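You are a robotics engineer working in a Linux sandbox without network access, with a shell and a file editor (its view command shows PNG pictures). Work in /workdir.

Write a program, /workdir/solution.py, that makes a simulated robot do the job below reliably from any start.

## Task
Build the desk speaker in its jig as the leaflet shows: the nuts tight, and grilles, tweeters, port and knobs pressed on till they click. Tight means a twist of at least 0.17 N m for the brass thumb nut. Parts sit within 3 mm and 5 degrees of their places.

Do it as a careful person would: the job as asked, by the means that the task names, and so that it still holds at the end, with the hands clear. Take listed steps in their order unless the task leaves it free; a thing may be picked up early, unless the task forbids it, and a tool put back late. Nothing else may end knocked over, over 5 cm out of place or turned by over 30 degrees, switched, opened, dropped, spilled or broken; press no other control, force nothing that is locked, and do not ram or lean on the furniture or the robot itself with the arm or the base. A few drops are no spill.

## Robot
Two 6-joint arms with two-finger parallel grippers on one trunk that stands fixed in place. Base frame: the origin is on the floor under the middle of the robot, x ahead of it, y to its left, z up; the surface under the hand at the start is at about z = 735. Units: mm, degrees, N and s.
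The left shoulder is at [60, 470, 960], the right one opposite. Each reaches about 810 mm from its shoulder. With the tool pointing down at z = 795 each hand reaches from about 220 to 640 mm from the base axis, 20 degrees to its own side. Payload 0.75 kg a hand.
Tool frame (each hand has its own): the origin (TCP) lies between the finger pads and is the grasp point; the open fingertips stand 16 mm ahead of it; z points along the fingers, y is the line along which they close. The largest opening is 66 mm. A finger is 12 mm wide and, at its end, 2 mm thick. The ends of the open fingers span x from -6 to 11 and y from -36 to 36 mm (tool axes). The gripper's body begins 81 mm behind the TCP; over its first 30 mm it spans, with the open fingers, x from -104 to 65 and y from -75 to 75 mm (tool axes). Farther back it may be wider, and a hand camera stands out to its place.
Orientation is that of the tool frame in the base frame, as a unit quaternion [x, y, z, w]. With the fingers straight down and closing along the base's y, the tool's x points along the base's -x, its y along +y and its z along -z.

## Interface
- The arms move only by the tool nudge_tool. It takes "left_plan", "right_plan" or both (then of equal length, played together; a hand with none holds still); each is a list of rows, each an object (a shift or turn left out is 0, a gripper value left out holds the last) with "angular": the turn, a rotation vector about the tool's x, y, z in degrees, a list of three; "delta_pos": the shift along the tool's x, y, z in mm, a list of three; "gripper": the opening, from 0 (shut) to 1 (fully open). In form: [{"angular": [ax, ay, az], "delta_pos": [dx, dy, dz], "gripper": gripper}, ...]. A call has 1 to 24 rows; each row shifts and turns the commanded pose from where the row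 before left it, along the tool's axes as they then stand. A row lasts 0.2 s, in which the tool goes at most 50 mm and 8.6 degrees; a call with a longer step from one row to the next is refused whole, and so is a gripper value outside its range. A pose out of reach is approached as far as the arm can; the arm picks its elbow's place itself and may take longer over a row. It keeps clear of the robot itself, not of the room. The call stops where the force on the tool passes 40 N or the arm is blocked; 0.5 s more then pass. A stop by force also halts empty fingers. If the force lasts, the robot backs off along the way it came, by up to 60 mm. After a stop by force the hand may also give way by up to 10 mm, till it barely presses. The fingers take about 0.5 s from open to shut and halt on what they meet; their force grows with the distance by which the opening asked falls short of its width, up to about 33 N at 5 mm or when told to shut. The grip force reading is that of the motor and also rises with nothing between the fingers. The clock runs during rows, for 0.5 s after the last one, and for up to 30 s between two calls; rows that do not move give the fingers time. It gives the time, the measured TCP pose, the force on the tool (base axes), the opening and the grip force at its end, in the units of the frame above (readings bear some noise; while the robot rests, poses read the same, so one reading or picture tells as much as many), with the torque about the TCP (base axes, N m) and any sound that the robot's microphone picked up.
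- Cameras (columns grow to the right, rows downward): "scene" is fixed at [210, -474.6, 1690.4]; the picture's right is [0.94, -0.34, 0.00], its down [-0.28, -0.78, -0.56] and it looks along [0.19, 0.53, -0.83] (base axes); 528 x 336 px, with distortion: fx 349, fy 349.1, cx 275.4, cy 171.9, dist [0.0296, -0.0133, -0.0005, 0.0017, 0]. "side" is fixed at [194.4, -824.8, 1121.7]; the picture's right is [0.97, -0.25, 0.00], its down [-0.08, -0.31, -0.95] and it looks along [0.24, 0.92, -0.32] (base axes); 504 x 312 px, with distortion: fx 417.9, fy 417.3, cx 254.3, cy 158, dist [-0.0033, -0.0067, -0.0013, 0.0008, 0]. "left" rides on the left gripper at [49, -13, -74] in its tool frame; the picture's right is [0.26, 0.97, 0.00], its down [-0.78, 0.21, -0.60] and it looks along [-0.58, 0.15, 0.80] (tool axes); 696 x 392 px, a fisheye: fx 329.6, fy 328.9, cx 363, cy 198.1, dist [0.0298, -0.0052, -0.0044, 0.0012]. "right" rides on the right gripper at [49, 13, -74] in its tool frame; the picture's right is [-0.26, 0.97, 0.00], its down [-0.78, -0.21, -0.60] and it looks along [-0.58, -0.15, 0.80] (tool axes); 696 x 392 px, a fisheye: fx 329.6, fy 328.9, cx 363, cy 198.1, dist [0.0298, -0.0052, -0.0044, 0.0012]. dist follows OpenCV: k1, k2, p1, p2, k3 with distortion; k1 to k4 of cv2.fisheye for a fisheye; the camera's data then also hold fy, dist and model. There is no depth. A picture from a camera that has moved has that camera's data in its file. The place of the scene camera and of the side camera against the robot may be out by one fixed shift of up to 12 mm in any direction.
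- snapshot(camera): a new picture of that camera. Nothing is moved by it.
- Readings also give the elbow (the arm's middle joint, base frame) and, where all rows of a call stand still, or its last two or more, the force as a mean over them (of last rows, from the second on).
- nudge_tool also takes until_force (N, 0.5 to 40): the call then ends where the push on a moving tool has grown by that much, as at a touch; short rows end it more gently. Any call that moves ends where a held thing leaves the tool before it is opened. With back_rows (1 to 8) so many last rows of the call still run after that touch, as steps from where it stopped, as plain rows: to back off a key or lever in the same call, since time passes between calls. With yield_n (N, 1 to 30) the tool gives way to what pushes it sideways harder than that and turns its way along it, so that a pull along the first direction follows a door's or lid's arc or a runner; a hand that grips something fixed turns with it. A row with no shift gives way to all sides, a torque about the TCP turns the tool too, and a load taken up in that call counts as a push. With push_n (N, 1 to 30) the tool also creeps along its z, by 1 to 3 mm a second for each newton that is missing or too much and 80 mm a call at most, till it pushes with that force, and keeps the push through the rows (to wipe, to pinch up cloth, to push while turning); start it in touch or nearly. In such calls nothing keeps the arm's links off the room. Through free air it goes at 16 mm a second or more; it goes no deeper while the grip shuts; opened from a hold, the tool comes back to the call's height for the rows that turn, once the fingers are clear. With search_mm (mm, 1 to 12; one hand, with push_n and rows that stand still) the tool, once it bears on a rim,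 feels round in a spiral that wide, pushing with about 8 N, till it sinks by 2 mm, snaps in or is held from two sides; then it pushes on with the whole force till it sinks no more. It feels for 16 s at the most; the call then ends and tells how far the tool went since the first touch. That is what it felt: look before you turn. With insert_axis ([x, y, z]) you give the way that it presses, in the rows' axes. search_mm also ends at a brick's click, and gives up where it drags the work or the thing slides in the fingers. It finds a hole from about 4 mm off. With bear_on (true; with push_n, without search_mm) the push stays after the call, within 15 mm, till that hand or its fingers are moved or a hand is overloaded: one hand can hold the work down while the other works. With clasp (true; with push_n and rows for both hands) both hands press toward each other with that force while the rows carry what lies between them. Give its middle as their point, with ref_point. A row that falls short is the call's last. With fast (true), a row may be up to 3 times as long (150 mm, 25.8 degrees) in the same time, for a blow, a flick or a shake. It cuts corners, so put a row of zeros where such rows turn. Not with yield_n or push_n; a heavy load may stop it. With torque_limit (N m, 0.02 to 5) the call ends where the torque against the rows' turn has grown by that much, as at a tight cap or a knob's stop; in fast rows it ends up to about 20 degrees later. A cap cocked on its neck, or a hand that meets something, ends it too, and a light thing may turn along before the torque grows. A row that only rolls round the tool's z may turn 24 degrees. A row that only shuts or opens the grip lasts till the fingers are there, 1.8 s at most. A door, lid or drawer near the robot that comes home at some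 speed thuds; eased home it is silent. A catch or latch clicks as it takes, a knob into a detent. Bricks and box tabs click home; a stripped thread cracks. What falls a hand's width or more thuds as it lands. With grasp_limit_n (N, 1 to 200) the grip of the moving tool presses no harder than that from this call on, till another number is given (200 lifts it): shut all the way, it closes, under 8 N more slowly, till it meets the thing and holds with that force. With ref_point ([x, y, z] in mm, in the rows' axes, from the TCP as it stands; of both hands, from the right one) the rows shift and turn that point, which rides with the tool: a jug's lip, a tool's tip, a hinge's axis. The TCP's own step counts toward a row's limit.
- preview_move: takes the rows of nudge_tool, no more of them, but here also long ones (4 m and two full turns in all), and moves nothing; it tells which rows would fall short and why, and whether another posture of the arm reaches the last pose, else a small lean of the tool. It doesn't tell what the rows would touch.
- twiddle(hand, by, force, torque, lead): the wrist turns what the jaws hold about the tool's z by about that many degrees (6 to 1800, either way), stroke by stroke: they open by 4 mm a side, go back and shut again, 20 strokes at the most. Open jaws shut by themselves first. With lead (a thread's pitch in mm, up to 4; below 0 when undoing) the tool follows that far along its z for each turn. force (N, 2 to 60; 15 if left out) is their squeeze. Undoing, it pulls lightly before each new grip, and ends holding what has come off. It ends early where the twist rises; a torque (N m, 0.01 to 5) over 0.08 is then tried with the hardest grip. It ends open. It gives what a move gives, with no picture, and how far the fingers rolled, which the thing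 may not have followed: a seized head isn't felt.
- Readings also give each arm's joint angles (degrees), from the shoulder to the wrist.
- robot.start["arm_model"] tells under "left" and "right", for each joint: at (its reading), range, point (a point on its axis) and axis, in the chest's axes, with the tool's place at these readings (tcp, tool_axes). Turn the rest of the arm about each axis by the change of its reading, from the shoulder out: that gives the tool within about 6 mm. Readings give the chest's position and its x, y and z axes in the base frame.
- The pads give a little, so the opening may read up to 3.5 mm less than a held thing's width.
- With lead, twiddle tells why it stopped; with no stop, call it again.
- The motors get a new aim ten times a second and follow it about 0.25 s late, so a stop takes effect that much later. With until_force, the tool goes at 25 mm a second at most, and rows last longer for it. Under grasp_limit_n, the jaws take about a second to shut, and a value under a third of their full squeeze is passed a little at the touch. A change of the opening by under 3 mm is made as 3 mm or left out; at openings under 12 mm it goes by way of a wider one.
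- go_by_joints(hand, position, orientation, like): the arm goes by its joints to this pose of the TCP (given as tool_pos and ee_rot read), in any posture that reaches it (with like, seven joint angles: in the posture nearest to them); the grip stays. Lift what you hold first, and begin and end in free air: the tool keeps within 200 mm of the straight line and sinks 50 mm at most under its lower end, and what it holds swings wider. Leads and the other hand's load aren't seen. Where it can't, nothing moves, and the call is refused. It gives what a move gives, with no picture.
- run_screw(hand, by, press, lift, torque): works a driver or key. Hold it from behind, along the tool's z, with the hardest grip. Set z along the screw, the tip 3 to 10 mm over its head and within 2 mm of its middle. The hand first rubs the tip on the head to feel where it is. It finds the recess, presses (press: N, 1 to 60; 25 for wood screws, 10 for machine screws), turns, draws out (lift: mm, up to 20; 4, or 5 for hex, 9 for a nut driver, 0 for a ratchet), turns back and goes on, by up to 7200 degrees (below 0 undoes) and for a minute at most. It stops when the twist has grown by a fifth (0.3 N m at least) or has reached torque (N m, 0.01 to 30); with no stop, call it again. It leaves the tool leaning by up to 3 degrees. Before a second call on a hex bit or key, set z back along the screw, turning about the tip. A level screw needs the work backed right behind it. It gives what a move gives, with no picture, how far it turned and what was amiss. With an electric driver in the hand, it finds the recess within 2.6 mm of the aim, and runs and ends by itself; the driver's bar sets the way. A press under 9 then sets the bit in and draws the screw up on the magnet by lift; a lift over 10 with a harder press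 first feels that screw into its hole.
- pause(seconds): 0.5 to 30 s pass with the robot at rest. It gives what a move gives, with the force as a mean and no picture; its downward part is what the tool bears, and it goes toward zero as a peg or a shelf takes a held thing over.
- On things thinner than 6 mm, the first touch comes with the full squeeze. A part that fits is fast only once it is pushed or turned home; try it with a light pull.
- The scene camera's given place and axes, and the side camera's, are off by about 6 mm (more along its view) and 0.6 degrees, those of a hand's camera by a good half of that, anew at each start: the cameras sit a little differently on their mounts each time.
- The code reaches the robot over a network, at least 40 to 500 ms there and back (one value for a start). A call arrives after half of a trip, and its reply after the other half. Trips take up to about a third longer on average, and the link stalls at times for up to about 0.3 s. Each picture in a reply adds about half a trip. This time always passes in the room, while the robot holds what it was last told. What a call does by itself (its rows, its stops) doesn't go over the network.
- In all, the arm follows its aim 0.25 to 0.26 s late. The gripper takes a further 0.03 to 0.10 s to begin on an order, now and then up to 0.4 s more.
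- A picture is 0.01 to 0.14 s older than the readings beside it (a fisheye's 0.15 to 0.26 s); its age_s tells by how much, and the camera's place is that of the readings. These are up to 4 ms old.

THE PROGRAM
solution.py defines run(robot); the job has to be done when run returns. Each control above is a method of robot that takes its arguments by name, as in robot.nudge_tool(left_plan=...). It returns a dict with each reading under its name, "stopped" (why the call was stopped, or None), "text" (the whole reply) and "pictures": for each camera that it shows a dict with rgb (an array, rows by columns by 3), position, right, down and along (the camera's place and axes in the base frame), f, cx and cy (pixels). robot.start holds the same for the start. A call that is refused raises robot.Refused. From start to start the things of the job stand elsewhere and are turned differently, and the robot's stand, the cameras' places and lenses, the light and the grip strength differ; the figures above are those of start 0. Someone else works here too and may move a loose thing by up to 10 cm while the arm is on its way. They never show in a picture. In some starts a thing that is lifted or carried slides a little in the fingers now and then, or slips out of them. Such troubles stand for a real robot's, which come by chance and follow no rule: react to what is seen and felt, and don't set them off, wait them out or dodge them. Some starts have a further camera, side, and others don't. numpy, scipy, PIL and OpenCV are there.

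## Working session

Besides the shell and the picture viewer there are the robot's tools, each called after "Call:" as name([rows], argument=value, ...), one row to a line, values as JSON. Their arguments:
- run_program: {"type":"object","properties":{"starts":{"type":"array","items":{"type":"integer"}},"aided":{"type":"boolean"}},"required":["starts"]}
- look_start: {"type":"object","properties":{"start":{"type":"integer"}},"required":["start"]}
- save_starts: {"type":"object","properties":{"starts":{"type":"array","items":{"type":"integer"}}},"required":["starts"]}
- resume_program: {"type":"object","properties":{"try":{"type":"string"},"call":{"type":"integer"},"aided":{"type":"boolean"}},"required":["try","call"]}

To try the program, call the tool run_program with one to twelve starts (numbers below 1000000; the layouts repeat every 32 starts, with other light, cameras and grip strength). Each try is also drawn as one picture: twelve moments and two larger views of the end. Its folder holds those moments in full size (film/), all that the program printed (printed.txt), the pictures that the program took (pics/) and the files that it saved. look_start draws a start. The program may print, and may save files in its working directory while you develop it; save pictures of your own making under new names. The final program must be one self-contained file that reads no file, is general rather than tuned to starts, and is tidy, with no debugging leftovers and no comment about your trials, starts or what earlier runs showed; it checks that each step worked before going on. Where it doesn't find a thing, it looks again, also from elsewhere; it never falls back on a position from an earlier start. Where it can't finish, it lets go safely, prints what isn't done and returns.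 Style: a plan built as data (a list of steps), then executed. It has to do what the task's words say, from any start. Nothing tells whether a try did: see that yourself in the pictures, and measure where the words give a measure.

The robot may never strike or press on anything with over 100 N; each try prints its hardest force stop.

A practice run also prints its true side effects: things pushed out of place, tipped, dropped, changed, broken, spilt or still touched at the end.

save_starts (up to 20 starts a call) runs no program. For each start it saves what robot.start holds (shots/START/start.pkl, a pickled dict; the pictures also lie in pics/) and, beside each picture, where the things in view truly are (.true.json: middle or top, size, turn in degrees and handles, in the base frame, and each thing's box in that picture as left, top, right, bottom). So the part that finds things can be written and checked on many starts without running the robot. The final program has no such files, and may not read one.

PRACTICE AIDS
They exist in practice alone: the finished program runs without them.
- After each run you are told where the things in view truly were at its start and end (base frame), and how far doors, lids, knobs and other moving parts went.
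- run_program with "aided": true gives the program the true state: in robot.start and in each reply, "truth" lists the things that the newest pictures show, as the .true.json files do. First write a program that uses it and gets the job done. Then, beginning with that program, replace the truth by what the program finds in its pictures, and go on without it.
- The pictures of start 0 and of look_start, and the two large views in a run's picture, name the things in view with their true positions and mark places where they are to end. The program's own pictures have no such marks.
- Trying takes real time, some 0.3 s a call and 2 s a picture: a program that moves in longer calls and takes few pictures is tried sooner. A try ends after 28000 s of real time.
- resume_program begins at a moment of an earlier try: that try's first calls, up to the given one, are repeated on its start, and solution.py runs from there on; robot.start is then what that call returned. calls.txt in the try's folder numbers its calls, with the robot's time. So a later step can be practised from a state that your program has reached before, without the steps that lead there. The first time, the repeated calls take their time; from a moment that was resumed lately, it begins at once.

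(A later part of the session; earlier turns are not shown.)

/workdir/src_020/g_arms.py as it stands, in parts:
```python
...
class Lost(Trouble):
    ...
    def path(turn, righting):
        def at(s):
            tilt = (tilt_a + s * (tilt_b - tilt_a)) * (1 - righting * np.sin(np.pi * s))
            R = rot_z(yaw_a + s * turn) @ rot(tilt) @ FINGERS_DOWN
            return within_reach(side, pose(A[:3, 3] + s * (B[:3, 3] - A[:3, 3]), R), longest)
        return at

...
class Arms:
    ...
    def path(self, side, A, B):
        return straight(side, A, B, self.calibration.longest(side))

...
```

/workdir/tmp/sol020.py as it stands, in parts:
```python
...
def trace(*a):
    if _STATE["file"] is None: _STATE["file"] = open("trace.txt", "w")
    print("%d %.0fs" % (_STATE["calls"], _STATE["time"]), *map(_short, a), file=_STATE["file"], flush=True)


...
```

```bash
cd /workdir/tmp; python t63.py 020_start{66,70,72,74,75,76,78,79,81,82,85,88} 2>/dev/null | cut -c1-330; for s in 72 85 88; do echo "== $s"; awk '/LEG pad/{p=1} /LEG baffle/{p=0} p' ../runs/020_start$s/trace.txt | grep -E "LEG|seated|LOST|TROUBLE|shut" | cut -c1-150; done
```

```text
== 020_start66
 | 258 baffl 4 16 0 -0 | 284 nut 3 16 0 0 | 346 nut 3 16 0 0 | 386 nut 4 18 0 0 | 482 nut 3 14 0 -0 | 559 nut 3 14 0 -0 | 568 nut 3 14 0 -0 | 581 nut 3 14 1 -0 | 711 drive 3 14 1 -0 | 735 drive 3 14 1 -0 | 774 grill 3 14 1 -0 | 797 grill 2 14 1 -1 | 820 port 2 14 0 -2 | 860 tweet 2 14 0 -2 | 883 tweet 2 14 0 -2 | 934 knob 2 14 0
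== 020_start70
 | 312 baffl 0 0 -1 2 | 453 nut 0 0 0 2 | 530 nut 0 0 1 2 | 614 nut -1 -2 -2 -2 | 675 nut 3 2 -1 -2 | 1061 drive 3 2 -1 -2 | 1080 drive 3 2 -1 -2 | 1102 drive 3 2 -1 -2
== 020_start72
 | 315 baffl -1 0 1 -0 | 341 nut -1 2 3 2 | 395 nut -1 2 4 2 | 475 nut -5 0 3 0 | 536 nut -4 0 3 2 | 650 drive -4 0 3 2 | 674 drive -4 0 3 2 | 692 drive -4 0 3 2 | 714 drive -4 0 3 2 | 753 grill -4 2 3 2 | 787 grill -4 2 3 2 | 809 port -5 0 3 2 | 845 tweet -5 0 3 2 | 868 tweet -3 2 3 2 | 916 tweet -4 0 3 2 | 956 knob -4 0 3 2 | 
== 020_start74
 | 347 baffl 2 0 0 -0 | 375 nut 1 2 -1 2 | 432 nut 1 2 -1 2 | 450 nut 1 2 -1 2 | 468 nut 3 -0 1 -0 | 514 nut 2 0 0 1 | 577 nut 2 0 0 0 | 656 nut 2 -0 0 -0 | 690 nut 4 -2 1 -0 | 798 drive 4 -2 1 -0 | 822 drive 4 -2 1 -0 | 861 grill 4 -2 1 -0 | 884 grill 4 -2 1 -0 | 909 port 4 -2 1 -0 | 965 tweet 4 -2 1 -0 | 988 tweet 4 -2 0 -0 | 
== 020_start75
 | 326 baffl 2 -0 1 -0 | 354 nut 1 2 1 0 | 426 nut 1 2 -1 2 | 488 nut 1 -0 -1 -0 | 547 nut 1 0 -1 0 | 584 drive 1 0 -1 0 | 609 drive 1 0 -1 0 | 648 grill 1 -0 0 0 | 670 grill 1 -0 0 -0 | 696 port 1 -0 -1 -0 | 733 tweet 1 -0 -1 -0 | 763 tweet 1 -0 -1 -0 | 810 knob 1 -0 -1 -0 | 832 knob 1 -0 -1 -0
== 020_start76
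 | 315 baffl -1 -0 -1 -0 | 354 nut -1 -0 -1 0 | 410 nut -1 -0 -1 0 | 485 nut -2 -2 -1 -0 | 629 nut 0 -0 -1 -0 | 760 drive 0 -0 -1 -0 | 783 drive 0 -2 -1 -0 | 806 grill 0 -2 0 -0 | 828 grill 0 -2 0 -0 | 850 port 0 -2 0 -0 | 900 tweet 0 -2 0 -0 | 929 tweet 0 -2 0 -0 | 961 knob 0 -2 0 -0 | 985 knob 0 -2 -1 -0
== 020_start78
 | 337 baffl 0 0 0 0 | 363 nut 0 0 0 0 | 379 nut 0 2 -3 2 | 463 nut -1 0 -3 2 | 532 nut -1 -1 -4 -0 | 597 nut -2 -2 -4 -0 | 698 drive -2 -2 -4 -0 | 722 drive -3 -2 -4 -0 | 762 grill -3 -1 -4 -0 | 784 grill -2 -0 -3 0 | 806 port -2 -2 -4 -0 | 857 tweet -2 -2 -4 0 | 890 tweet -2 -2 -4 -0 | 939 knob -2 -2 -4 -0 | 959 knob -2 -2 -4 
== 020_start79
 | 255 baffl -1 -0 -1 0 | 284 nut -1 0 -1 0 | 351 nut -1 -0 -1 0 | 427 nut 0 -0 -1 0 | 481 nut 0 -0 -1 0 | 524 nut -1 0 -0 2 | 604 nut 1 -0 0 0 | 738 drive 1 -0 0 0 | 762 drive 1 -0 0 0 | 803 grill 0 0 -1 2 | 844 grill -0 -0 -1 2 | 867 port -1 -0 -2 2 | 902 tweet -1 -0 -2 2 | 931 tweet -1 -0 -2 2 | 990 knob -1 -0 -2 2 | 1015 kno
== 020_start81
 | 292 baffl 0 0 0 -0 | 320 nut 0 0 -1 0 | 393 nut 0 0 1 0 | 477 nut 1 -0 0 0 | 542 nut 2 -0 0 0 | 584 nut 1 -2 0 0 | 691 drive 1 -2 0 -0 | 715 drive 1 -2 0 -0 | 753 grill 1 -2 0 -0 | 777 grill 1 -1 0 0 | 801 port 1 -0 0 0 | 852 tweet 1 -0 -1 0 | 875 tweet 0 -0 -1 0 | 907 knob 0 -0 -1 0 | 932 knob 0 -0 -1 0
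== 020_start82
 | 248 baffl 0 -0 0 -0 | 277 nut 1 -0 0 0 | 379 nut 1 -0 0 0 | 451 nut -2 -2 0 -2 | 506 nut -4 -2 0 -2 | 592 drive -4 -2 0 -2 | 616 drive -4 -2 0 -2 | 640 grill -4 -2 0 -2 | 661 grill -4 -2 0 -2 | 685 port -4 -2 0 -2 | 713 tweet -4 -2 0 -2 | 745 tweet -3 -2 0 -2 | 771 knob -3 -2 0 -2 | 796 knob -3 -2 0 -2
== 020_start85
 | 328 baffl 1 -0 -2 -0 | 355 nut 1 -0 -2 -0 | 419 nut 1 -0 -2 0 | 482 nut 1 -0 -1 0 | 581 nut 5 -1 0 1 | 637 nut 5 -2 0 0 | 656 nut 5 -2 0 0 | 938 nut 6 -2 0 0 | 1206 nut 6 -0 0 2
== 020_start88
 | 244 baffl -1 -2 1 -0 | 272 nut -2 -0 0 2 | 336 nut -2 -0 1 2 | 419 nut -2 -0 1 2 | 463 nut 5 3 3 2 | 1112 nut 4 2 3 2 | 1125 nut 4 2 3 2 | 1140 nut 5 2 3 2
== 72
185 399s LEG pad 7.26 set_down left 0 0 [582.2 476.7 735.0] 4.20 [290.2 -0.00 735.0] -90.00
191 414s shut 41.50 3.50 [1.41 0.03 3.06]
200 433s LEG pad 1.65 bed_down right 0 0 [290.5 -0.44 735.0] 90.00 [479.6 -56.1 743.1] -0.35
208 451s shut 41.50 5.80 [0.37 -0.42 0.87]
230 489s seated pad 0.85 107 0.77 [0.73 -0.96 -0.16 0.05 -0.33 -0.19]
233 496s shut 40.50 3.40 [1.27 1.18 0.57]
241 510s seated pad 0.81 103 0.74 [-1.87 -2.94 -0.25 0.07 -0.28 -2.31]
244 518s shut 41.50 5.20 [-0.60 2.43 -0.86]
251 530s seated pad 0.89 111 0.81 [1.29 1.86 0.39 0.04 -0.45 0.24]
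254 536s shut 40.80 4.00 [0.30 -1.03 5.00]
262 550s seated pad 0.89 110 0.81 [1.63 1.20 0.28 0.03 -0.49 -0.05]
265 557s shut 41.20 4.30 [-0.75 -0.74 1.55]
273 572s seated pad 0.87 110 0.79 [-0.39 0.99 0.28 -0.01 -0.21 0.31]
273 572s LEG pad 2.83 bed_down left 8 0 [589.8 400.2 735.0] 1.14 [480.7 112.9 743.1] -0.07
280 588s shut 41.80 2.20 [1.38 0.72 0.48]
304 628s seated pad 0.64 74 0.54 [-1.14 -0.79 0.29 0.04 -0.21 0.98]
307 635s shut 41.00 3.90 [0.64 0.67 1.85]
315 647s seated pad 0.67 75 0.57 [1.01 -0.49 0.33 0.10 -0.14 0.47]
== 85
230 471s LEG pad 6.91 set_down left 0 0 [551.6 316.2 735.0] -16.93 [291.4 0.00 735.0] -90.00
236 486s shut 39.30 2.90 [0.53 -0.04 0.27]
245 504s LEG pad 1.86 bed_down right 0 0 [292.5 -0.38 735.0] 90.00 [481.0 -156.3 743.1] -0.33
253 521s shut 40.20 4.20 [2.46 0.59 2.51]
275 558s seated pad 0.84 108 0.75 [-1.49 0.95 0.31 -0.00 -0.19 -0.46]
278 564s shut 39.90 4.50 [-1.34 -0.57 0.22]
283 572s seated pad 0.90 113 0.81 [0.10 -0.40 0.30 -0.00 -0.34 -0.36]
283 572s LEG pad 4.48 bed_down left 8 0 [551.4 396.4 735.0] -3.08 [481.9 12.7 743.1] -0.05
290 589s shut 0.00 0.00 [0.71 0.24 0.92]
291 592s LOST pad the fingers did not get hold of it
297 601s LEG pad 4.55 bed_down left 8 0 [539.1 297.4 734.5] -0.67 [481.9 12.7 743.1] -0.05
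303 612s shut 40.70 2.80 [0.56 0.40 2.06]
328 652s seated pad 0.62 71 0.56 [-0.31 0.41 -1.10 0.05 0.25 1.14]
== 88
178 389s LEG pad 18.54 bed_down left 24 0 [596.2 577.2 735.0] -31.61 [529.7 40.4 743.1] -1.62
184 404s shut 42.00 2.60 [2.74 -0.71 1.59]
209 448s seated pad 1.00 33 0.97 [-1.64 -1.02 -0.14 -0.01 0.01 0.69]
209 448s LEG pad 1.76 bed_down left 0 0 [605.2 494.9 735.0] 1.67 [532.0 209.4 743.1] -0.77
217 464s shut 40.60 7.70 [-1.46 -0.08 -0.17]
236 498s seated pad 0.65 80 0.58 [0.45 1.13 0.46 -0.05 -0.20 0.18]
239 504s shut 41.00 3.80 [1.06 0.35 3.34]
244 513s seated pad 0.71 88 0.64 [0.55 1.16 0.21 -0.03 -0.26 -0.14]
```

```bash
cd /workdir/tmp; cat > t80.py <<'E'
"""pad jumps by call"""
import pickle,numpy as np,sys,re
np.set_printoptions(suppress=True,precision=1,linewidth=200)
LAY=pickle.load(open('lay.pkl','rb'))
for r in sys.argv[1:]:
    s=int(r.split('start')[1]); C=LAY[s%32][1][:2,3]
    L=[e for e in pickle.load(open(f'/workdir/runs/{r}/log.pkl','rb')) if 'name' in e]
    tr={}
    for l in open(f'/workdir/runs/{r}/trace.txt'):
        w=l.split()
        if w and w[0].isdigit(): tr.setdefault(int(w[0]),[]).append(' '.join(w[2:]))
    first=min(n for n in tr if any(t.startswith('LEG baffle') for t in tr[n]))
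    inside=lambda t:abs(t['centre'][1]-C[1])<135 and abs(t['centre'][0]-C[0])<65
    last=None; ln=0; print('==',r)
    for n,e in enumerate(L,1):
        T=e.get('reply',{}).get('truth',[])
        P=sorted([t['centre'][:2] for t in T if 'pad' in t['name'] and t['centre'][2]<762 and inside(t)],key=lambda c:c[1])
        D=sorted([t['centre'][:2] for t in T if 'divider' in t['name'] and inside(t)],key=lambda c:c[1])
        if n<first or len(P)<2 or len(D)<2: continue
        P,D=np.array(P),np.array(D); a=(D[1,0]-D[0,0])/84
        rel=P-D.mean(0)-[(0,-84.5),(0,84.5)]
        if last is None: last=rel
        if np.abs(rel-last).max()>=1.9:
            print(ln,n,e['name'][:5],(rel-last).ravel(),'->',rel.ravel(),'|',' ; '.join(x[:70] for k in range(max(ln+1,n-2),n+1) for x in tr.get(k,[]))[:190]); last=rel
        ln=n
E
python t80.py 020_start{70,72,74,78,82,85,88} | cut -c1-270
```

```text
== 020_start70
636 637 nudge [-1.  0. -1. -2.] -> [ 0.  -0.5 -1.  -0.5] | feed 3.00 [-0.87 0.86 3.99 -0.03 0.10 0.02] ; dropped [-0.87 0.86 3.99 -0.03 0.10 0.02] 23.00
816 817 nudge [ 0.  1. -2. -1.] -> [ 0.   0.5 -3.  -1.5] | 
916 917 nudge [2. 0. 1. 0.] -> [ 2.   0.5 -2.  -1.5] | 
1037 1038 nudge [ 2.  0.  1. -1.] -> [ 4.   0.5 -1.  -2.5] | 
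1047 1048 nudge [-1.5  2.  -0.5  1. ] -> [ 2.5  2.5 -1.5 -1.5] | tighten 10.00 -0.10 [0.14 1.44 1.39 -0.10 -0.05 -9.67] 0.00 ; centred [0.00 0.00]
== 020_start72
356 357 nudge [-1.  -0.5  2.  -0.5] -> [-1.5  0.5  3.5 -0.5] | settle [-0.12 -0.47 -1.13 0.14 -0.02 -0.10]
412 413 nudge [1.5 1.  0.5 2. ] -> [0.  1.5 4.  1.5] | settle [-0.92 -2.33 -0.68 -0.07 0.23 -0.17]
497 498 nudge [-3.  0.  0.  0.] -> [-3.   1.5  4.   1.5] | scrub -1.50 -1.70 -2.93 3.67 [0.15 0.43 0.02]
== 020_start74
396 397 nudge [-1.  1. -2.  0.] -> [ 2.  1. -1.  0.] | stroke 4.01 0.03 [1.81 3.42 -2.62] 22.80 ; centred [-0.09 2.30]
706 707 nudge [ 1.  -2.5  1.   0.5] -> [ 3.  -1.5  0.   0.5] | lean [-1.11 -1.93 7.83 -0.96 -0.59 0.39]
== 020_start78
319 320 nudge [ 0.  0. -2.  0.] -> [ 1.  -0.5  1.   1.5] | shut 39.80 4.00 [1.23 0.66 1.81]
320 326 nudge [ 0.  0. -2. -3.] -> [ 1.  -0.5 -1.  -1.5] | settle [2.05 -1.16 -0.79 0.04 -0.18 0.12] ; settle [-0.38 -1.02 -0.20 -0.23 -0.03 -0.22]
333 335 nudge [0. 0. 2. 1.] -> [ 1.  -0.5  1.  -0.5] | settle [-0.29 0.05 -0.32 0.09 0.01 0.11]
393 394 nudge [ 0.  0. -3.  1.] -> [ 1.  -0.5 -2.   0.5] | settle [0.81 0.95 -1.38 -0.07 -0.07 0.02]
618 619 nudge [-2.  0. -1.  0.] -> [-1.  -0.5 -3.   0.5] | feed 3.00 [1.44 -0.63 3.51 0.21 -0.17 -0.14] ; dropped [1.44 -0.63 3.51 0.21 -0.17 -0.14] 23.00
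== 020_start82
475 476 nudge [-2.  1.  0.  1.] -> [-1.  -0.5  1.  -0.5] | scrub -1.50 -2.52 -0.73 6.65 [0.00 -0.18 0.19]
525 526 nudge [-2.  0.  0.  0.] -> [-3.  -0.5  1.  -0.5] | feed 4.94 [1.95 0.02 6.68 0.16 -0.55 0.06]
== 020_start85
600 601 nudge [ 4.5 -2.   1.5  0. ] -> [ 4.5 -2.5 -0.5 -0.5] | lean [-1.72 -0.72 7.84 -0.05 0.20 -0.10]
1271 1272 nudge [1. 2. 0. 1.] -> [ 5.5 -0.5 -0.5  0.5] | tighten 50.00 -0.07 [-1.48 -2.50 1.35 -0.55 -0.06 -49.8] 23.50
== 020_start88
565 566 nudge [2. 0. 1. 0.] -> [ 0.  -0.5  1.   1.5] | 
660 661 nudge [2. 1. 0. 0.] -> [2.  0.5 1.  1.5] | 
913 914 nudge [2. 0. 1. 0.] -> [4.  0.5 2.  1.5] | SAID nudge_tool stopped in row 3 (right hand): the held thing left the ; tighten 10.00 0.01 [6.51 -14.7 -2.53 -1.69 0.43 -10.9] 0.00 ; centred [-4.67 2.43]
1083 1084 nudge [ 0.5  2.  -0.5  0. ] -> [4.5 2.5 1.5 1.5] | tighten 50.00 0.10 [-7.54 -5.96 -4.17 -2.78 0.58 -49.9] 0.00 ; centred [-4.67 2.43]
```

```bash
cd /workdir/tmp; cat tt.py; cat t70.py; python tt.py 020_start85 594 604 nut pad baffle 2>&1 | cut -c1-250; sed -n '/^59[4-9] \|^60[0-6] /p' ../runs/020_start85/trace.txt | cut -c1-170
```

```text
"""tt.py run from to name... : truth of the things that move, per call, with the arm's force"""
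import pickle,sys,numpy as np
r,a,b=sys.argv[1],int(sys.argv[2]),int(sys.argv[3]); names=sys.argv[4:]
L=pickle.load(open(f'/workdir/runs/{r}/log.pkl','rb')); n=0; last=set()
for e in L:
    if 'name' not in e: continue
    n+=1
    if 'reply' not in e or n>b: continue
    R=e['reply']; now={(t['name'].split()[-1],*map(int,t['centre']),int(t['yaw']),t['tilt']) for t in R.get('truth',[]) if not names or any(x in t['name'] for x in names)}
    if n>=a:
        s=[s for s in('left','right') if s+'_plan' in e['kw']]
        arm=' '.join('%s p%s F%s w%.1f'%(x[0],np.round(R[x+'_tool_pos']).astype(int).tolist(),np.round(R[x+'_force']).astype(int).tolist(),R[x+'_width']) for x in s).replace(', ',' ')
        if now-last or '-a' in names: print(n,arm or e['name'],' '.join(str(x).replace("'",'').replace(', ',' ') for x in sorted(now-last)))
    last=now or last
"""t70.py run_start...: nuts, compact"""
import sys,re
def nums(s): return [float(x) for x in re.findall(r'-?\d+\.?\d*',s)]
for r in sys.argv[1:]:
    cur='';on=False;t0=0
    for l in open(f'/workdir/runs/{r}/trace.txt'):
        m=re.match(r'(\d+) (\d+)s (\S+)(.*)',l)
        if not m: continue
        c,t,w,s=m.groups(); n=nums(s)
        if w=='LEG':
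            if on: print(cur+(' T%d(%s)'%(tl[-1][0],' '.join('%.0f'%(100*x[1]) for x in tl if x[1]>.05)) if tl else ''),'[%ds]'%(int(t)-t0))
            on='screw_on' in s; t0=int(t); x=s.split(); cur='%s %s %s p%s s%s:'%(r[4:].replace('start',''),c,x[3][0],x[4],x[5]); k=0; tl=[]; ns=0
        if not on: continue
        if w!='tighten' and tl: cur+=' T%d(%s)'%(tl[-1][0],' '.join('%.0f'%(100*x[1]) for x in tl if x[1]>.05)); tl=[]
        if w=='stroke': ns+=1; cur+='.' if n[1]<.13 else '(%.2f)'%n[1]
        elif w=='tighten': tl.append(n)
        elif w=='dropped': cur+=' d%.1f'%n[2]
        elif w=='scrub': cur+='s'
        elif w=='seated': cur+=' <%.1f>'%n[5]
        elif w in('LOST','TROUBLE','FAILED'): cur+=' '+w+s
        elif w=='SAID': cur+=' |%s|'%s.replace('nudge_tool','').replace('None','')[1:40].strip()
    if on: print(cur+(' T%d(%s)'%(tl[-1][0],' '.join('%.0f'%(100*x[1]) for x in tl if x[1]>.05)) if tl else ''))
594 r p[428 -187 861] F[-2 -1 1] w23.8 (nut 429 -188 849 -179 1)
596 r p[432 -190 846] F[1 0 2] w23.8 (nut 433 -190 834 -179 1)
598 r p[431 -190 842] F[0 0 2] w23.8 (nut 433 -190 830 -179 1)
599 r p[432 -189 841] F[-6 -5 0] w23.8 (nut 433 -190 829 -179 1)
600 r p[432 -188 840] F[2 1 8] w23.8 (nut 434 -189 828 -179 1)
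601 r p[430 -190 839] F[6 5 -4] w23.0 (baffle 480 -70 809 -90 0) (nut 429 -189 826 170 0) (nut 430 51 820 100 0) (pad 479 15 758 -90 0) (pad 484 -156 758 91 0)
602 r p[433 -190 837] F[-11 -9 4] w23.0 (baffle 481 -70 809 -90 0) (nut 431 -189 826 175 0) (nut 530 51 820 -141 0) (pad 480 16 758 -89 0) (pad 485 -155 758 91 0)
603 r p[430 -190 838] F[13 8 -2] w23.0 (baffle 480 -70 809 -90 0) (nut 429 -189 828 174 1) (nut 530 50 820 -141 0) (pad 480 15 758 -90 0) (pad 484 -155 758 91 0)
604 r p[429 -190 834] F[9 8 -4] w22.9 (baffle 480 -71 809 -90 0) (nut 429 -190 826 -51 0) (nut 430 50 820 100 0) (nut 530 49 820 -141 0) (pad 479 14 758 -90 0) (pad 484 -156 758 91 0)
595 1268s held nut 0.87 53 [-1.01 0.01 -1.42 0.00 -0.01 -0.00] 0.87 [-1.00 0.01 -1.45 0.00 -0.01 -0.00]
595 1268s host 0.75 304 [3.53 -1.24 0.90 -0.37 -0.09 0.24]
595 1268s line up [4.21 -2.18 -15.1 -0.45 -0.26 0.60]
597 1270s held nut 0.93 57 [0.00 -0.03 -0.07 0.00 -0.01 0.00] 0.93 [0.01 -0.02 -0.09 0.01 -0.01 0.00]
597 1270s host 0.76 272 [3.23 -1.37 0.97 -0.38 -0.14 0.27]
597 1270s line up [-0.35 0.64 -0.34 -0.08 -0.29 0.11]
598 1272s settle [-0.03 -0.76 -0.18 0.15 0.21 -0.18]
599 1274s settle [0.53 -0.25 -0.94 -0.09 -0.07 -0.19]
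600 1276s feed 5.36 [1.20 0.62 8.86 0.12 -0.22 -0.04]
600 1276s dropped [1.20 0.62 8.86 0.12 -0.22 -0.04] 23.80
601 1277s lean [-1.72 -0.72 7.84 -0.05 0.20 -0.10]
602 1280s scrub 0 -1.54 0.60 6.27 [-0.29 0.20 0.39]
603 1282s scrub 1.50 -0.36 -1.71 7.28 [-0.12 0.16 -0.50]
604 1286s stroke 8.22 0.00 [-4.58 4.62 -4.51] 22.90
604 1286s centred [-3.66 1.05]
606 1290s host 0.64 243 [1.93 -1.70 0.99 -0.32 -0.12 -0.08]
606 1290s seated nut 0.73 69 0.43 [-0.57 0.50 2.03 -0.33 -0.61 0.00]
```

```bash
cd /workdir/tmp; cat > t81.py <<'E'
"""engagements: offset before, pad jump"""
import pickle,numpy as np,sys,re,glob,os
np.set_printoptions(suppress=True,precision=1,linewidth=200)
LAY=pickle.load(open('lay.pkl','rb')); rows=[]
for r in sorted(os.path.basename(d) for n in sys.argv[1:] for d in glob.glob(f'/workdir/runs/{n}_start*') if os.path.isdir(d)):
    s=int(r.split('start')[1]); C=LAY[s%32][1][:2,3]
    L=[e for e in pickle.load(open(f'/workdir/runs/{r}/log.pkl','rb')) if 'name' in e]
    tr={}
    for l in open(f'/workdir/runs/{r}/trace.txt'):
        w=l.split()
        if w and w[0].isdigit(): tr.setdefault(int(w[0]),[]).append(w[2:])
    legs=[(n,t) for n in sorted(tr) for t in tr[n] if t[0]=='LEG']
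    def get(n,name): return [np.array(t['centre']+[t['yaw']]) for t in L[n-1].get('reply',{}).get('truth',[]) if name in t['name']]
    for (n,t),(m,_) in zip(legs,legs[1:]+[(len(L),0)]):
        if t[1]!='nut' or t[3]!='screw_on': continue
        seat=np.array([float(x) for x in re.findall(r'-?\d+\.?\d*',' '.join(t[7:]))][4:6]); prev=None
        for k in range(n+1,m):
            N=[p for p in get(k,'nut') if np.linalg.norm(p[:2]-seat)<12]; B=get(k,'baffle'); P=sorted(get(k,'pad'),key=lambda p:p[1])
            if not N or not B or len(P)<2: continue
            stud=B[0][:2]+np.sign(seat-C)*(50,120); cur=(N[0][:2]-stud,N[0][2]-820,np.array(P)[:,:2]-B[0][:2],N[0][3],k)
            if prev and cur[1]<=6.5 and np.abs(cur[0]).max()<=2 or prev and cur[1]<12 and abs((cur[3]-prev[3]+180)%360-180)>4:
                k2=k
                jump=np.abs(cur[2]-prev[2]).max(); tag=[x[0] for x in tr.get(k,[])]
                print('%-12s %4d %s p%2s off'%(r,k,t[4][0],t[5]),prev[0],'h',prev[1],'->',cur[1],'dyaw %4d'%((cur[3]-prev[3]+180)%360-180),'jump',(cur[2]-prev[2]).ravel(),','.join(tag),'stud',np.sign(seat-C)); rows.append((np.linalg.norm(prev[0]),jump)); break
            prev=cur
rows=np.array(rows)
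for a,b in((0,.5),(.5,1.2),(1.2,1.9),(1.9,2.5),(2.5,9)):
    q=rows[(rows[:,0]>=a)&(rows[:,0]<b)]; print(a,b,len(q),q[:,1].mean().round(2),(q[:,1]>=2).mean().round(2))
E
python t81.py 020 | cut -c1-150; python t81.py 018 019 | tail -5
```

```text
020_start66   299 l p 0 off [ 0. -1.] h 14.0 -> 6.0 dyaw   19 jump [-1.  0.  0.  0.] settle stud [-1.  1.]
020_start66   366 l p16 off [-1. -5.] h 8.0 -> 8.0 dyaw  -10 jump [0. 0. 0. 0.] scrub stud [1. 1.]
020_start66   405 l p16 off [ 0. -1.] h 10.0 -> 6.0 dyaw    0 jump [0. 1. 0. 1.] feed stud [1. 1.]
020_start66   502 r p16 off [-2. -1.] h 8.0 -> 6.0 dyaw   -3 jump [-1. -1.  0.  1.] scrub stud [-1. -1.]
020_start66   596 r p32 off [-2. -1.] h 12.0 -> 6.0 dyaw  -20 jump [-1. -1.  0. -1.] SAID,feed,dropped,centred stud [ 1. -1.]
020_start70   469 l p 0 off [-102.   16.] h 9.0 -> 6.0 dyaw    7 jump [-1.  0.  0.  0.] feed stud [-1.  1.]
020_start70   551 l p16 off [-116.   16.] h 6.0 -> 6.0 dyaw -118 jump [0. 7. 0. 7.] stroke,centred stud [1. 1.]
020_start70   636 r p 0 off [-119.   24.] h 8.0 -> 6.0 dyaw   19 jump [-1. -2. -3. -3.] feed stud [-1. -1.]
020_start70   694 r p32 off [-119.   24.] h 6.0 -> 6.0 dyaw   -5 jump [ 0.  0.  0. -1.] scrub stud [ 1. -1.]
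020_start72   358 l p 0 off [-1.  0.] h 8.0 -> 6.0 dyaw    1 jump [1. 1. 0. 1.] feed,dropped stud [-1.  1.]
020_start72   413 l p 0 off [0. 3.] h 9.0 -> 9.0 dyaw    9 jump [1. 1. 1. 1.] settle stud [1. 1.]
020_start72   498 r p 0 off [-2.  4.] h 8.0 -> 6.0 dyaw   23 jump [-2.  0.  0.  0.] scrub stud [-1. -1.]
020_start72   554 r p16 off [0. 3.] h 9.0 -> 9.0 dyaw  -44 jump [ 0. -1. -1.  0.] feed stud [ 1. -1.]
020_start74   392 l p 8 off [-1. -1.] h 9.0 -> 6.0 dyaw   10 jump [ 1. -1.  0.  0.] feed stud [-1.  1.]
020_start74   488 l p28 off [-4. -3.] h 8.0 -> 8.0 dyaw    8 jump [0. 0. 0. 0.] feed,dropped stud [1. 1.]
020_start74   529 l p 0 off [ 1. -1.] h 10.0 -> 6.0 dyaw    5 jump [0. 0. 0. 0.] feed stud [1. 1.]
020_start74   597 r p 0 off [ 0. -2.] h 11.0 -> 6.0 dyaw    8 jump [ 1.  0. -1. -1.] feed stud [-1. -1.]
020_start74   707 r p28 off [4. 2.] h 8.0 -> 6.0 dyaw    3 jump [ 1. -1.  0.  1.] lean stud [ 1. -1.]
020_start75   370 l p 8 off [-1.  0.] h 9.0 -> 6.0 dyaw   11 jump [0. 0. 0. 0.] feed stud [-1.  1.]
020_start75   444 l p 0 off [-1.  1.] h 8.0 -> 8.0 dyaw   11 jump [ 0.  0. -2.  1.] settle stud [1. 1.]
020_start75   507 r p 0 off [ 3. -1.] h 8.0 -> 6.0 dyaw   -8 jump [0. 1. 0. 1.] scrub stud [-1. -1.]
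020_start76   373 l p 0 off [0. 1.] h 10.0 -> 6.0 dyaw    0 jump [0. 0. 0. 1.] feed stud [-1.  1.]
020_start76   430 l p 8 off [1. 0.] h 10.0 -> 6.0 dyaw    1 jump [0. 0. 0. 0.] feed stud [1. 1.]
020_start76   506 r p 0 off [ 1. -1.] h 8.0 -> 6.0 dyaw    1 jump [0. 1. 0. 1.] feed,dropped stud [-1. -1.]
020_start76   646 r p16 off [-2.  0.] h 9.0 -> 6.0 dyaw    0 jump [ 0.  1.  0. -1.] feed,dropped stud [ 1. -1.]
020_start78   394 l p 0 off [-1.  1.] h 14.0 -> 8.0 dyaw   12 jump [ 1.  0. -2.  1.] settle stud [-1.  1.]
020_start78   484 l p 8 off [0. 1.] h 10.0 -> 6.0 dyaw    1 jump [0. 0. 0. 0.] feed stud [1. 1.]
020_start78   551 r p 0 off [0. 0.] h 8.0 -> 6.0 dyaw    1 jump [ 0.  0.  0. -1.] feed,dropped stud [-1. -1.]
020_start78   619 r p24 off [-1. -2.] h 8.0 -> 6.0 dyaw  -16 jump [-2.  0. -1.  0.] feed,dropped stud [ 1. -1.]
020_start79   300 l p 0 off [ 0. -1.] h 10.0 -> 6.0 dyaw   19 jump [ 0.  0. -1.  0.] feed stud [-1.  1.]
020_start79   370 l p 0 off [-1.  0.] h 10.0 -> 6.0 dyaw   -3 jump [ 0.  0.  0. -1.] feed stud [1. 1.]
020_start79   448 r p 8 off [ 4. -3.] h 7.0 -> 5.0 dyaw   -6 jump [0. 0. 0. 0.] scrub stud [-1. -1.]
020_start79   499 r p 0 off [ 2. -2.] h 8.0 -> 7.0 dyaw  -16 jump [0. 0. 0. 0.] feed stud [-1. -1.]
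020_start79   548 r p 0 off [-2. -5.] h 8.0 -> 6.0 dyaw    0 jump [0. 1. 0. 1.] scrub stud [-1. -1.]
020_start79   624 r p24 off [ 0. -1.] h 9.0 -> 6.0 dyaw    0 jump [ 0. -1.  0. -1.] feed stud [ 1. -1.]
020_start81   342 l p 0 off [0. 1.] h 8.0 -> 6.0 dyaw    2 jump [0. 0. 0. 0.] scrub stud [-1.  1.]
020_start81   408 l p20 off [-1. -1.] h 13.0 -> 6.0 dyaw    4 jump [0. 0. 0. 0.] settle stud [1. 1.]
020_start81   501 r p 0 off [5. 1.] h 8.0 -> 6.0 dyaw   -7 jump [ 1. -1. -1.  0.] scrub stud [-1. -1.]
020_start81   598 r p28 off [ 0. -2.] h 11.0 -> 8.0 dyaw    6 jump [ 0.  0.  0. -1.] settle stud [ 1. -1.]
020_start82   293 l p 0 off [0. 2.] h 10.0 -> 6.0 dyaw   -9 jump [ 0. -1.  0.  0.] feed stud [-1.  1.]
020_start82   396 l p20 off [-1. -1.] h 10.0 -> 6.0 dyaw   25 jump [-1.  0.  0.  0.] feed stud [1. 1.]
020_start82   476 r p 0 off [-1.  4.] h 8.0 -> 6.0 dyaw    0 jump [-2.  1.  0.  0.] scrub stud [-1. -1.]
020_start82   526 r p 0 off [-2.  0.] h 8.0 -> 6.0 dyaw    1 jump [-2.  0.  0.  0.] feed stud [ 1. -1.]
020_start85   437 l p 0 off [-2.  0.] h 10.0 -> 6.0 dyaw    0 jump [0. 0. 0. 0.] feed stud [-1.  1.]
020_start85   502 l p24 off [0. 0.] h 8.0 -> 6.0 dyaw    1 jump [0. 1. 0. 1.] feed stud [1. 1.]
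020_start85   601 r p 0 off [3. 1.] h 8.0 -> 6.0 dyaw  -11 jump [ 4. -1.  1.  0.] lean stud [-1. -1.]
020_start85   675 r p 0 off [0. 1.] h 8.0 -> 4.0 dyaw    0 jump [0. 0. 0. 0.] feed,dropped stud [ 1. -1.]
020_start85   940 r p 0 off [0. 0.] h 0.0 -> 0.0 dyaw    0 jump [0. 0. 0. 0.]  stud [ 1. -1.]
020_start85  1208 r p 0 off [0. 0.] h 0.0 -> 0.0 dyaw    0 jump [0. 0. 0. 0.]  stud [ 1. -1.]
020_start88   288 l p 0 off [-1.  0.] h 10.0 -> 6.0 dyaw   10 jump [0. 0. 0. 1.] feed stud [-1.  1.]
020_start88   359 l p16 off [-2.  1.] h 10.0 -> 6.0 dyaw    0 jump [0. 0. 0. 0.] feed stud [1. 1.]
020_start88   478 r p20 off [ 0. -1.] h 9.0 -> 6.0 dyaw   -1 jump [1. 0. 0. 0.] feed stud [-1. -1.]
020_start88  1114 l p24 off [-2.  1.] h 0.0 -> 0.0 dyaw    0 jump [0. 0. 0. 0.]  stud [-1. -1.]
020_start88  1127 l p20 off [-2.  1.] h 0.0 -> 0.0 dyaw    0 jump [0. 0. 0. 0.] host,seated stud [-1. -1.]
020_start88  1161 r p40 off [-2. -3.] h 12.0 -> 6.0 dyaw  -25 jump [0. 0. 0. 0.]  stud [ 1. -1.]
0 0.5 4 0.5 0.0
0.5 1.2 14 0.64 0.0
1.2 1.9 7 1.0 0.29
1.9 2.5 12 0.83 0.17
2.5 9 14 1.0 0.21
0 0.5 21 0.1 0.0
0.5 1.2 14 0.64 0.07
1.2 1.9 41 0.05 0.0
1.9 2.5 18 0.56 0.0
2.5 9 15 0.87 0.2
```

```bash
cd /workdir/tmp; cat > t82.py <<'E'
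"""engagements: closing direction, believed and true offsets, pad jump over the whole placing"""
import pickle,numpy as np,sys,re,glob,os
from scipy.spatial.transform import Rotation
np.set_printoptions(suppress=True,precision=1,linewidth=200)
LAY=pickle.load(open('lay.pkl','rb')); OUT=[]
def nums(s): return np.array([float(x) for x in re.findall(r'-?\d+\.?\d*',s)])
for r in sorted(os.path.basename(d) for n in sys.argv[1:] for d in glob.glob(f'/workdir/runs/{n}_start*') if os.path.isdir(d)):
    s=int(r.split('start')[1]); C=LAY[s%32][1][:2,3]
    L=[e for e in pickle.load(open(f'/workdir/runs/{r}/log.pkl','rb')) if 'name' in e]
    tr={}
    for l in open(f'/workdir/runs/{r}/trace.txt'):
        w=l.split()
        if w and w[0].isdigit(): tr.setdefault(int(w[0]),[]).append(w[2:])
    legs=[(n,t) for n in sorted(tr) for t in tr[n] if t[0]=='LEG']
    def get(n,name): return [np.array(t['centre']+[t['yaw']]) for t in L[n-1].get('reply',{}).get('truth',[]) if name in t['name']]
    for (n,t),(m,_) in zip(legs,legs[1:]+[(len(L),0)]):
        if t[1]!='nut' or t[3]!='screw_on': continue
        side=t[4]; seat=nums(' '.join(t[7:]))[4:6]; hist=[]
        for k in range(n+1,m):
            N=[p for p in get(k,'nut') if np.linalg.norm(p[:2]-seat)<12]; B=get(k,'baffle'); P=sorted(get(k,'pad'),key=lambda p:p[1])
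            if not N or not B or np.linalg.norm(B[0][:2]-C)>5 or L[k-1]['name']=='snapshot': continue
            R=Rotation.from_quat(L[k-1]['reply'][side+'_ee_rot']).as_matrix(); y=R[:2,1]/np.linalg.norm(R[:2,1]); x=np.array([-y[1],y[0]])
            bel=[nums(' '.join(q[1:])) for q in tr.get(k,[]) if q[0] in('settle','feed','lean')]; tag=','.join(q[0] for q in tr.get(k,[]))
            bel=bel[0][-6:-3] if bel else None
            hist.append(dict(k=k,off=N[0][:2]-B[0][:2]-np.sign(seat-C)*(50,120),h=N[0][2]-820,pads=np.array(P)[:,:2]-B[0][:2] if len(P)==2 else None,x=x,y=y,bel=bel,tag=tag,F=np.array(L[k-1]['reply'][side+'_force']),w=L[k-1]['reply'][side+'_width']))
            if 'stroke' in tag or 'centred' in tag: break
        if len(hist)>2 and hist[0]['h']>9: OUT.append(dict(run=r,side=side,pitch=int(t[5]),stroke=int(t[6]),stud=np.sign(seat-C),seat=seat,hist=hist))
pickle.dump(OUT,open('eng.pkl','wb'))
E=[]
for o in OUT:
    H=o['hist']; P=[h['pads'] for h in H if h['pads'] is not None]
    free=[h for h in H if h['h']>=9 and h['bel'] is not None]
    e=np.mean([[(h['off']-h['bel'][:2])@h['x'],(h['off']-h['bel'][:2])@h['y']] for h in free],0) if free else np.full(2,np.nan)
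    j=(P[-1]-P[0]) if P else np.full((2,2),np.nan); near=int(o['stud'][1]>0); ang=np.degrees(np.arctan2(H[0]['y'][1],H[0]['y'][0]))%180
    E.append([o['pitch'],*e,ang,*j[near],*j[1-near],sum('scrub' in h['tag'] for h in H)])
E=np.array(E); print(len(E))
for a,b in((0,1),(1,17),(17,50)):
    q=E[(E[:,0]>=a)&(E[:,0]<b)]; print('pitch',a,b,len(q),'vision err x,y mean',np.nanmean(q[:,1:3],0).round(2),'sd',np.nanstd(q[:,1:3],0).round(2))
for a,b in((0,25),(25,50),(50,70),(70,91)):
    d=np.minimum(E[:,3],180-E[:,3]); q=E[(d>=a)&(d<b)]; print('closing from x',a,b,len(q),'rms jump near x,y far x,y',np.sqrt(np.nanmean(q[:,4:8]**2,0)).round(2).tolist(), np.sort(np.abs(q[:,4]))[::-1][:8])
E
python t82.py 020; python t82.py 018; python t82.py 019; python t82.py 019 020 >/dev/null
```

```text
51
pitch 0 1 25 vision err x,y mean [0.3 0.3] sd [1.4 1.1]
pitch 1 17 11 vision err x,y mean [0.4 0.5] sd [1.6 0.9]
pitch 17 50 15 vision err x,y mean [ 1.1 -0.5] sd [1.2 1.1]
closing from x 0 25 31 rms jump near x,y far x,y [0.86, 0.6, 0.67, 0.72] [2. 2. 1. 1. 1. 1. 1. 1.]
closing from x 25 50 6 rms jump near x,y far x,y [1.0, 0.41, 0.41, 0.0] [2. 1. 1. 0. 0. 0.]
closing from x 50 70 6 rms jump near x,y far x,y [1.91, 0.58, 0.71, 0.41] [4. 2. 1. 1. 0. 0.]
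closing from x 70 91 8 rms jump near x,y far x,y [1.22, 0.5, 0.61, 0.5] [2. 2. 1. 1. 1. 1. 0. 0.]
35
pitch 0 1 19 vision err x,y mean [ 0.5 -1.1] sd [1.1 1.1]
pitch 1 17 6 vision err x,y mean [1.1 0.4] sd [1.3 1.3]
pitch 17 50 10 vision err x,y mean [ 1. -0.] sd [1.5 1.1]
closing from x 0 25 23 rms jump near x,y far x,y [1.0, 0.75, 0.63, 0.59] [2. 2. 2. 1. 1. 1. 1. 1.]
closing from x 25 50 1 rms jump near x,y far x,y [1.0, 3.0, 1.0, 2.0] [1.]
closing from x 50 70 4 rms jump near x,y far x,y [1.12, 0.5, 0.0, 0.0] [2. 1. 0. 0.]
closing from x 70 91 7 rms jump near x,y far x,y [1.69, 1.0, 1.0, 1.07] [3. 2. 2. 1. 1. 1. 0.]
18
pitch 0 1 8 vision err x,y mean [0.1 1. ] sd [0.7 1.3]
pitch 1 17 4 vision err x,y mean [ 1.1 -0.2] sd [0.8 0.7]
pitch 17 50 6 vision err x,y mean [1.6 0.1] sd [2.3 0.7]
closing from x 0 25 10 rms jump near x,y far x,y [0.55, 1.38, 0.55, 1.38] [1. 1. 1. 0. 0. 0. 0. 0.]
closing from x 25 50 2 rms jump near x,y far x,y [0.0, 0.0, 0.0, 0.0] [0. 0.]
closing from x 50 70 3 rms jump near x,y far x,y [1.41, 0.58, 1.41, 0.58] [2. 1. 1.]
closing from x 70 91 3 rms jump near x,y far x,y [0.58, 1.29, 0.58, 1.29] [1. 0. 0.]
```

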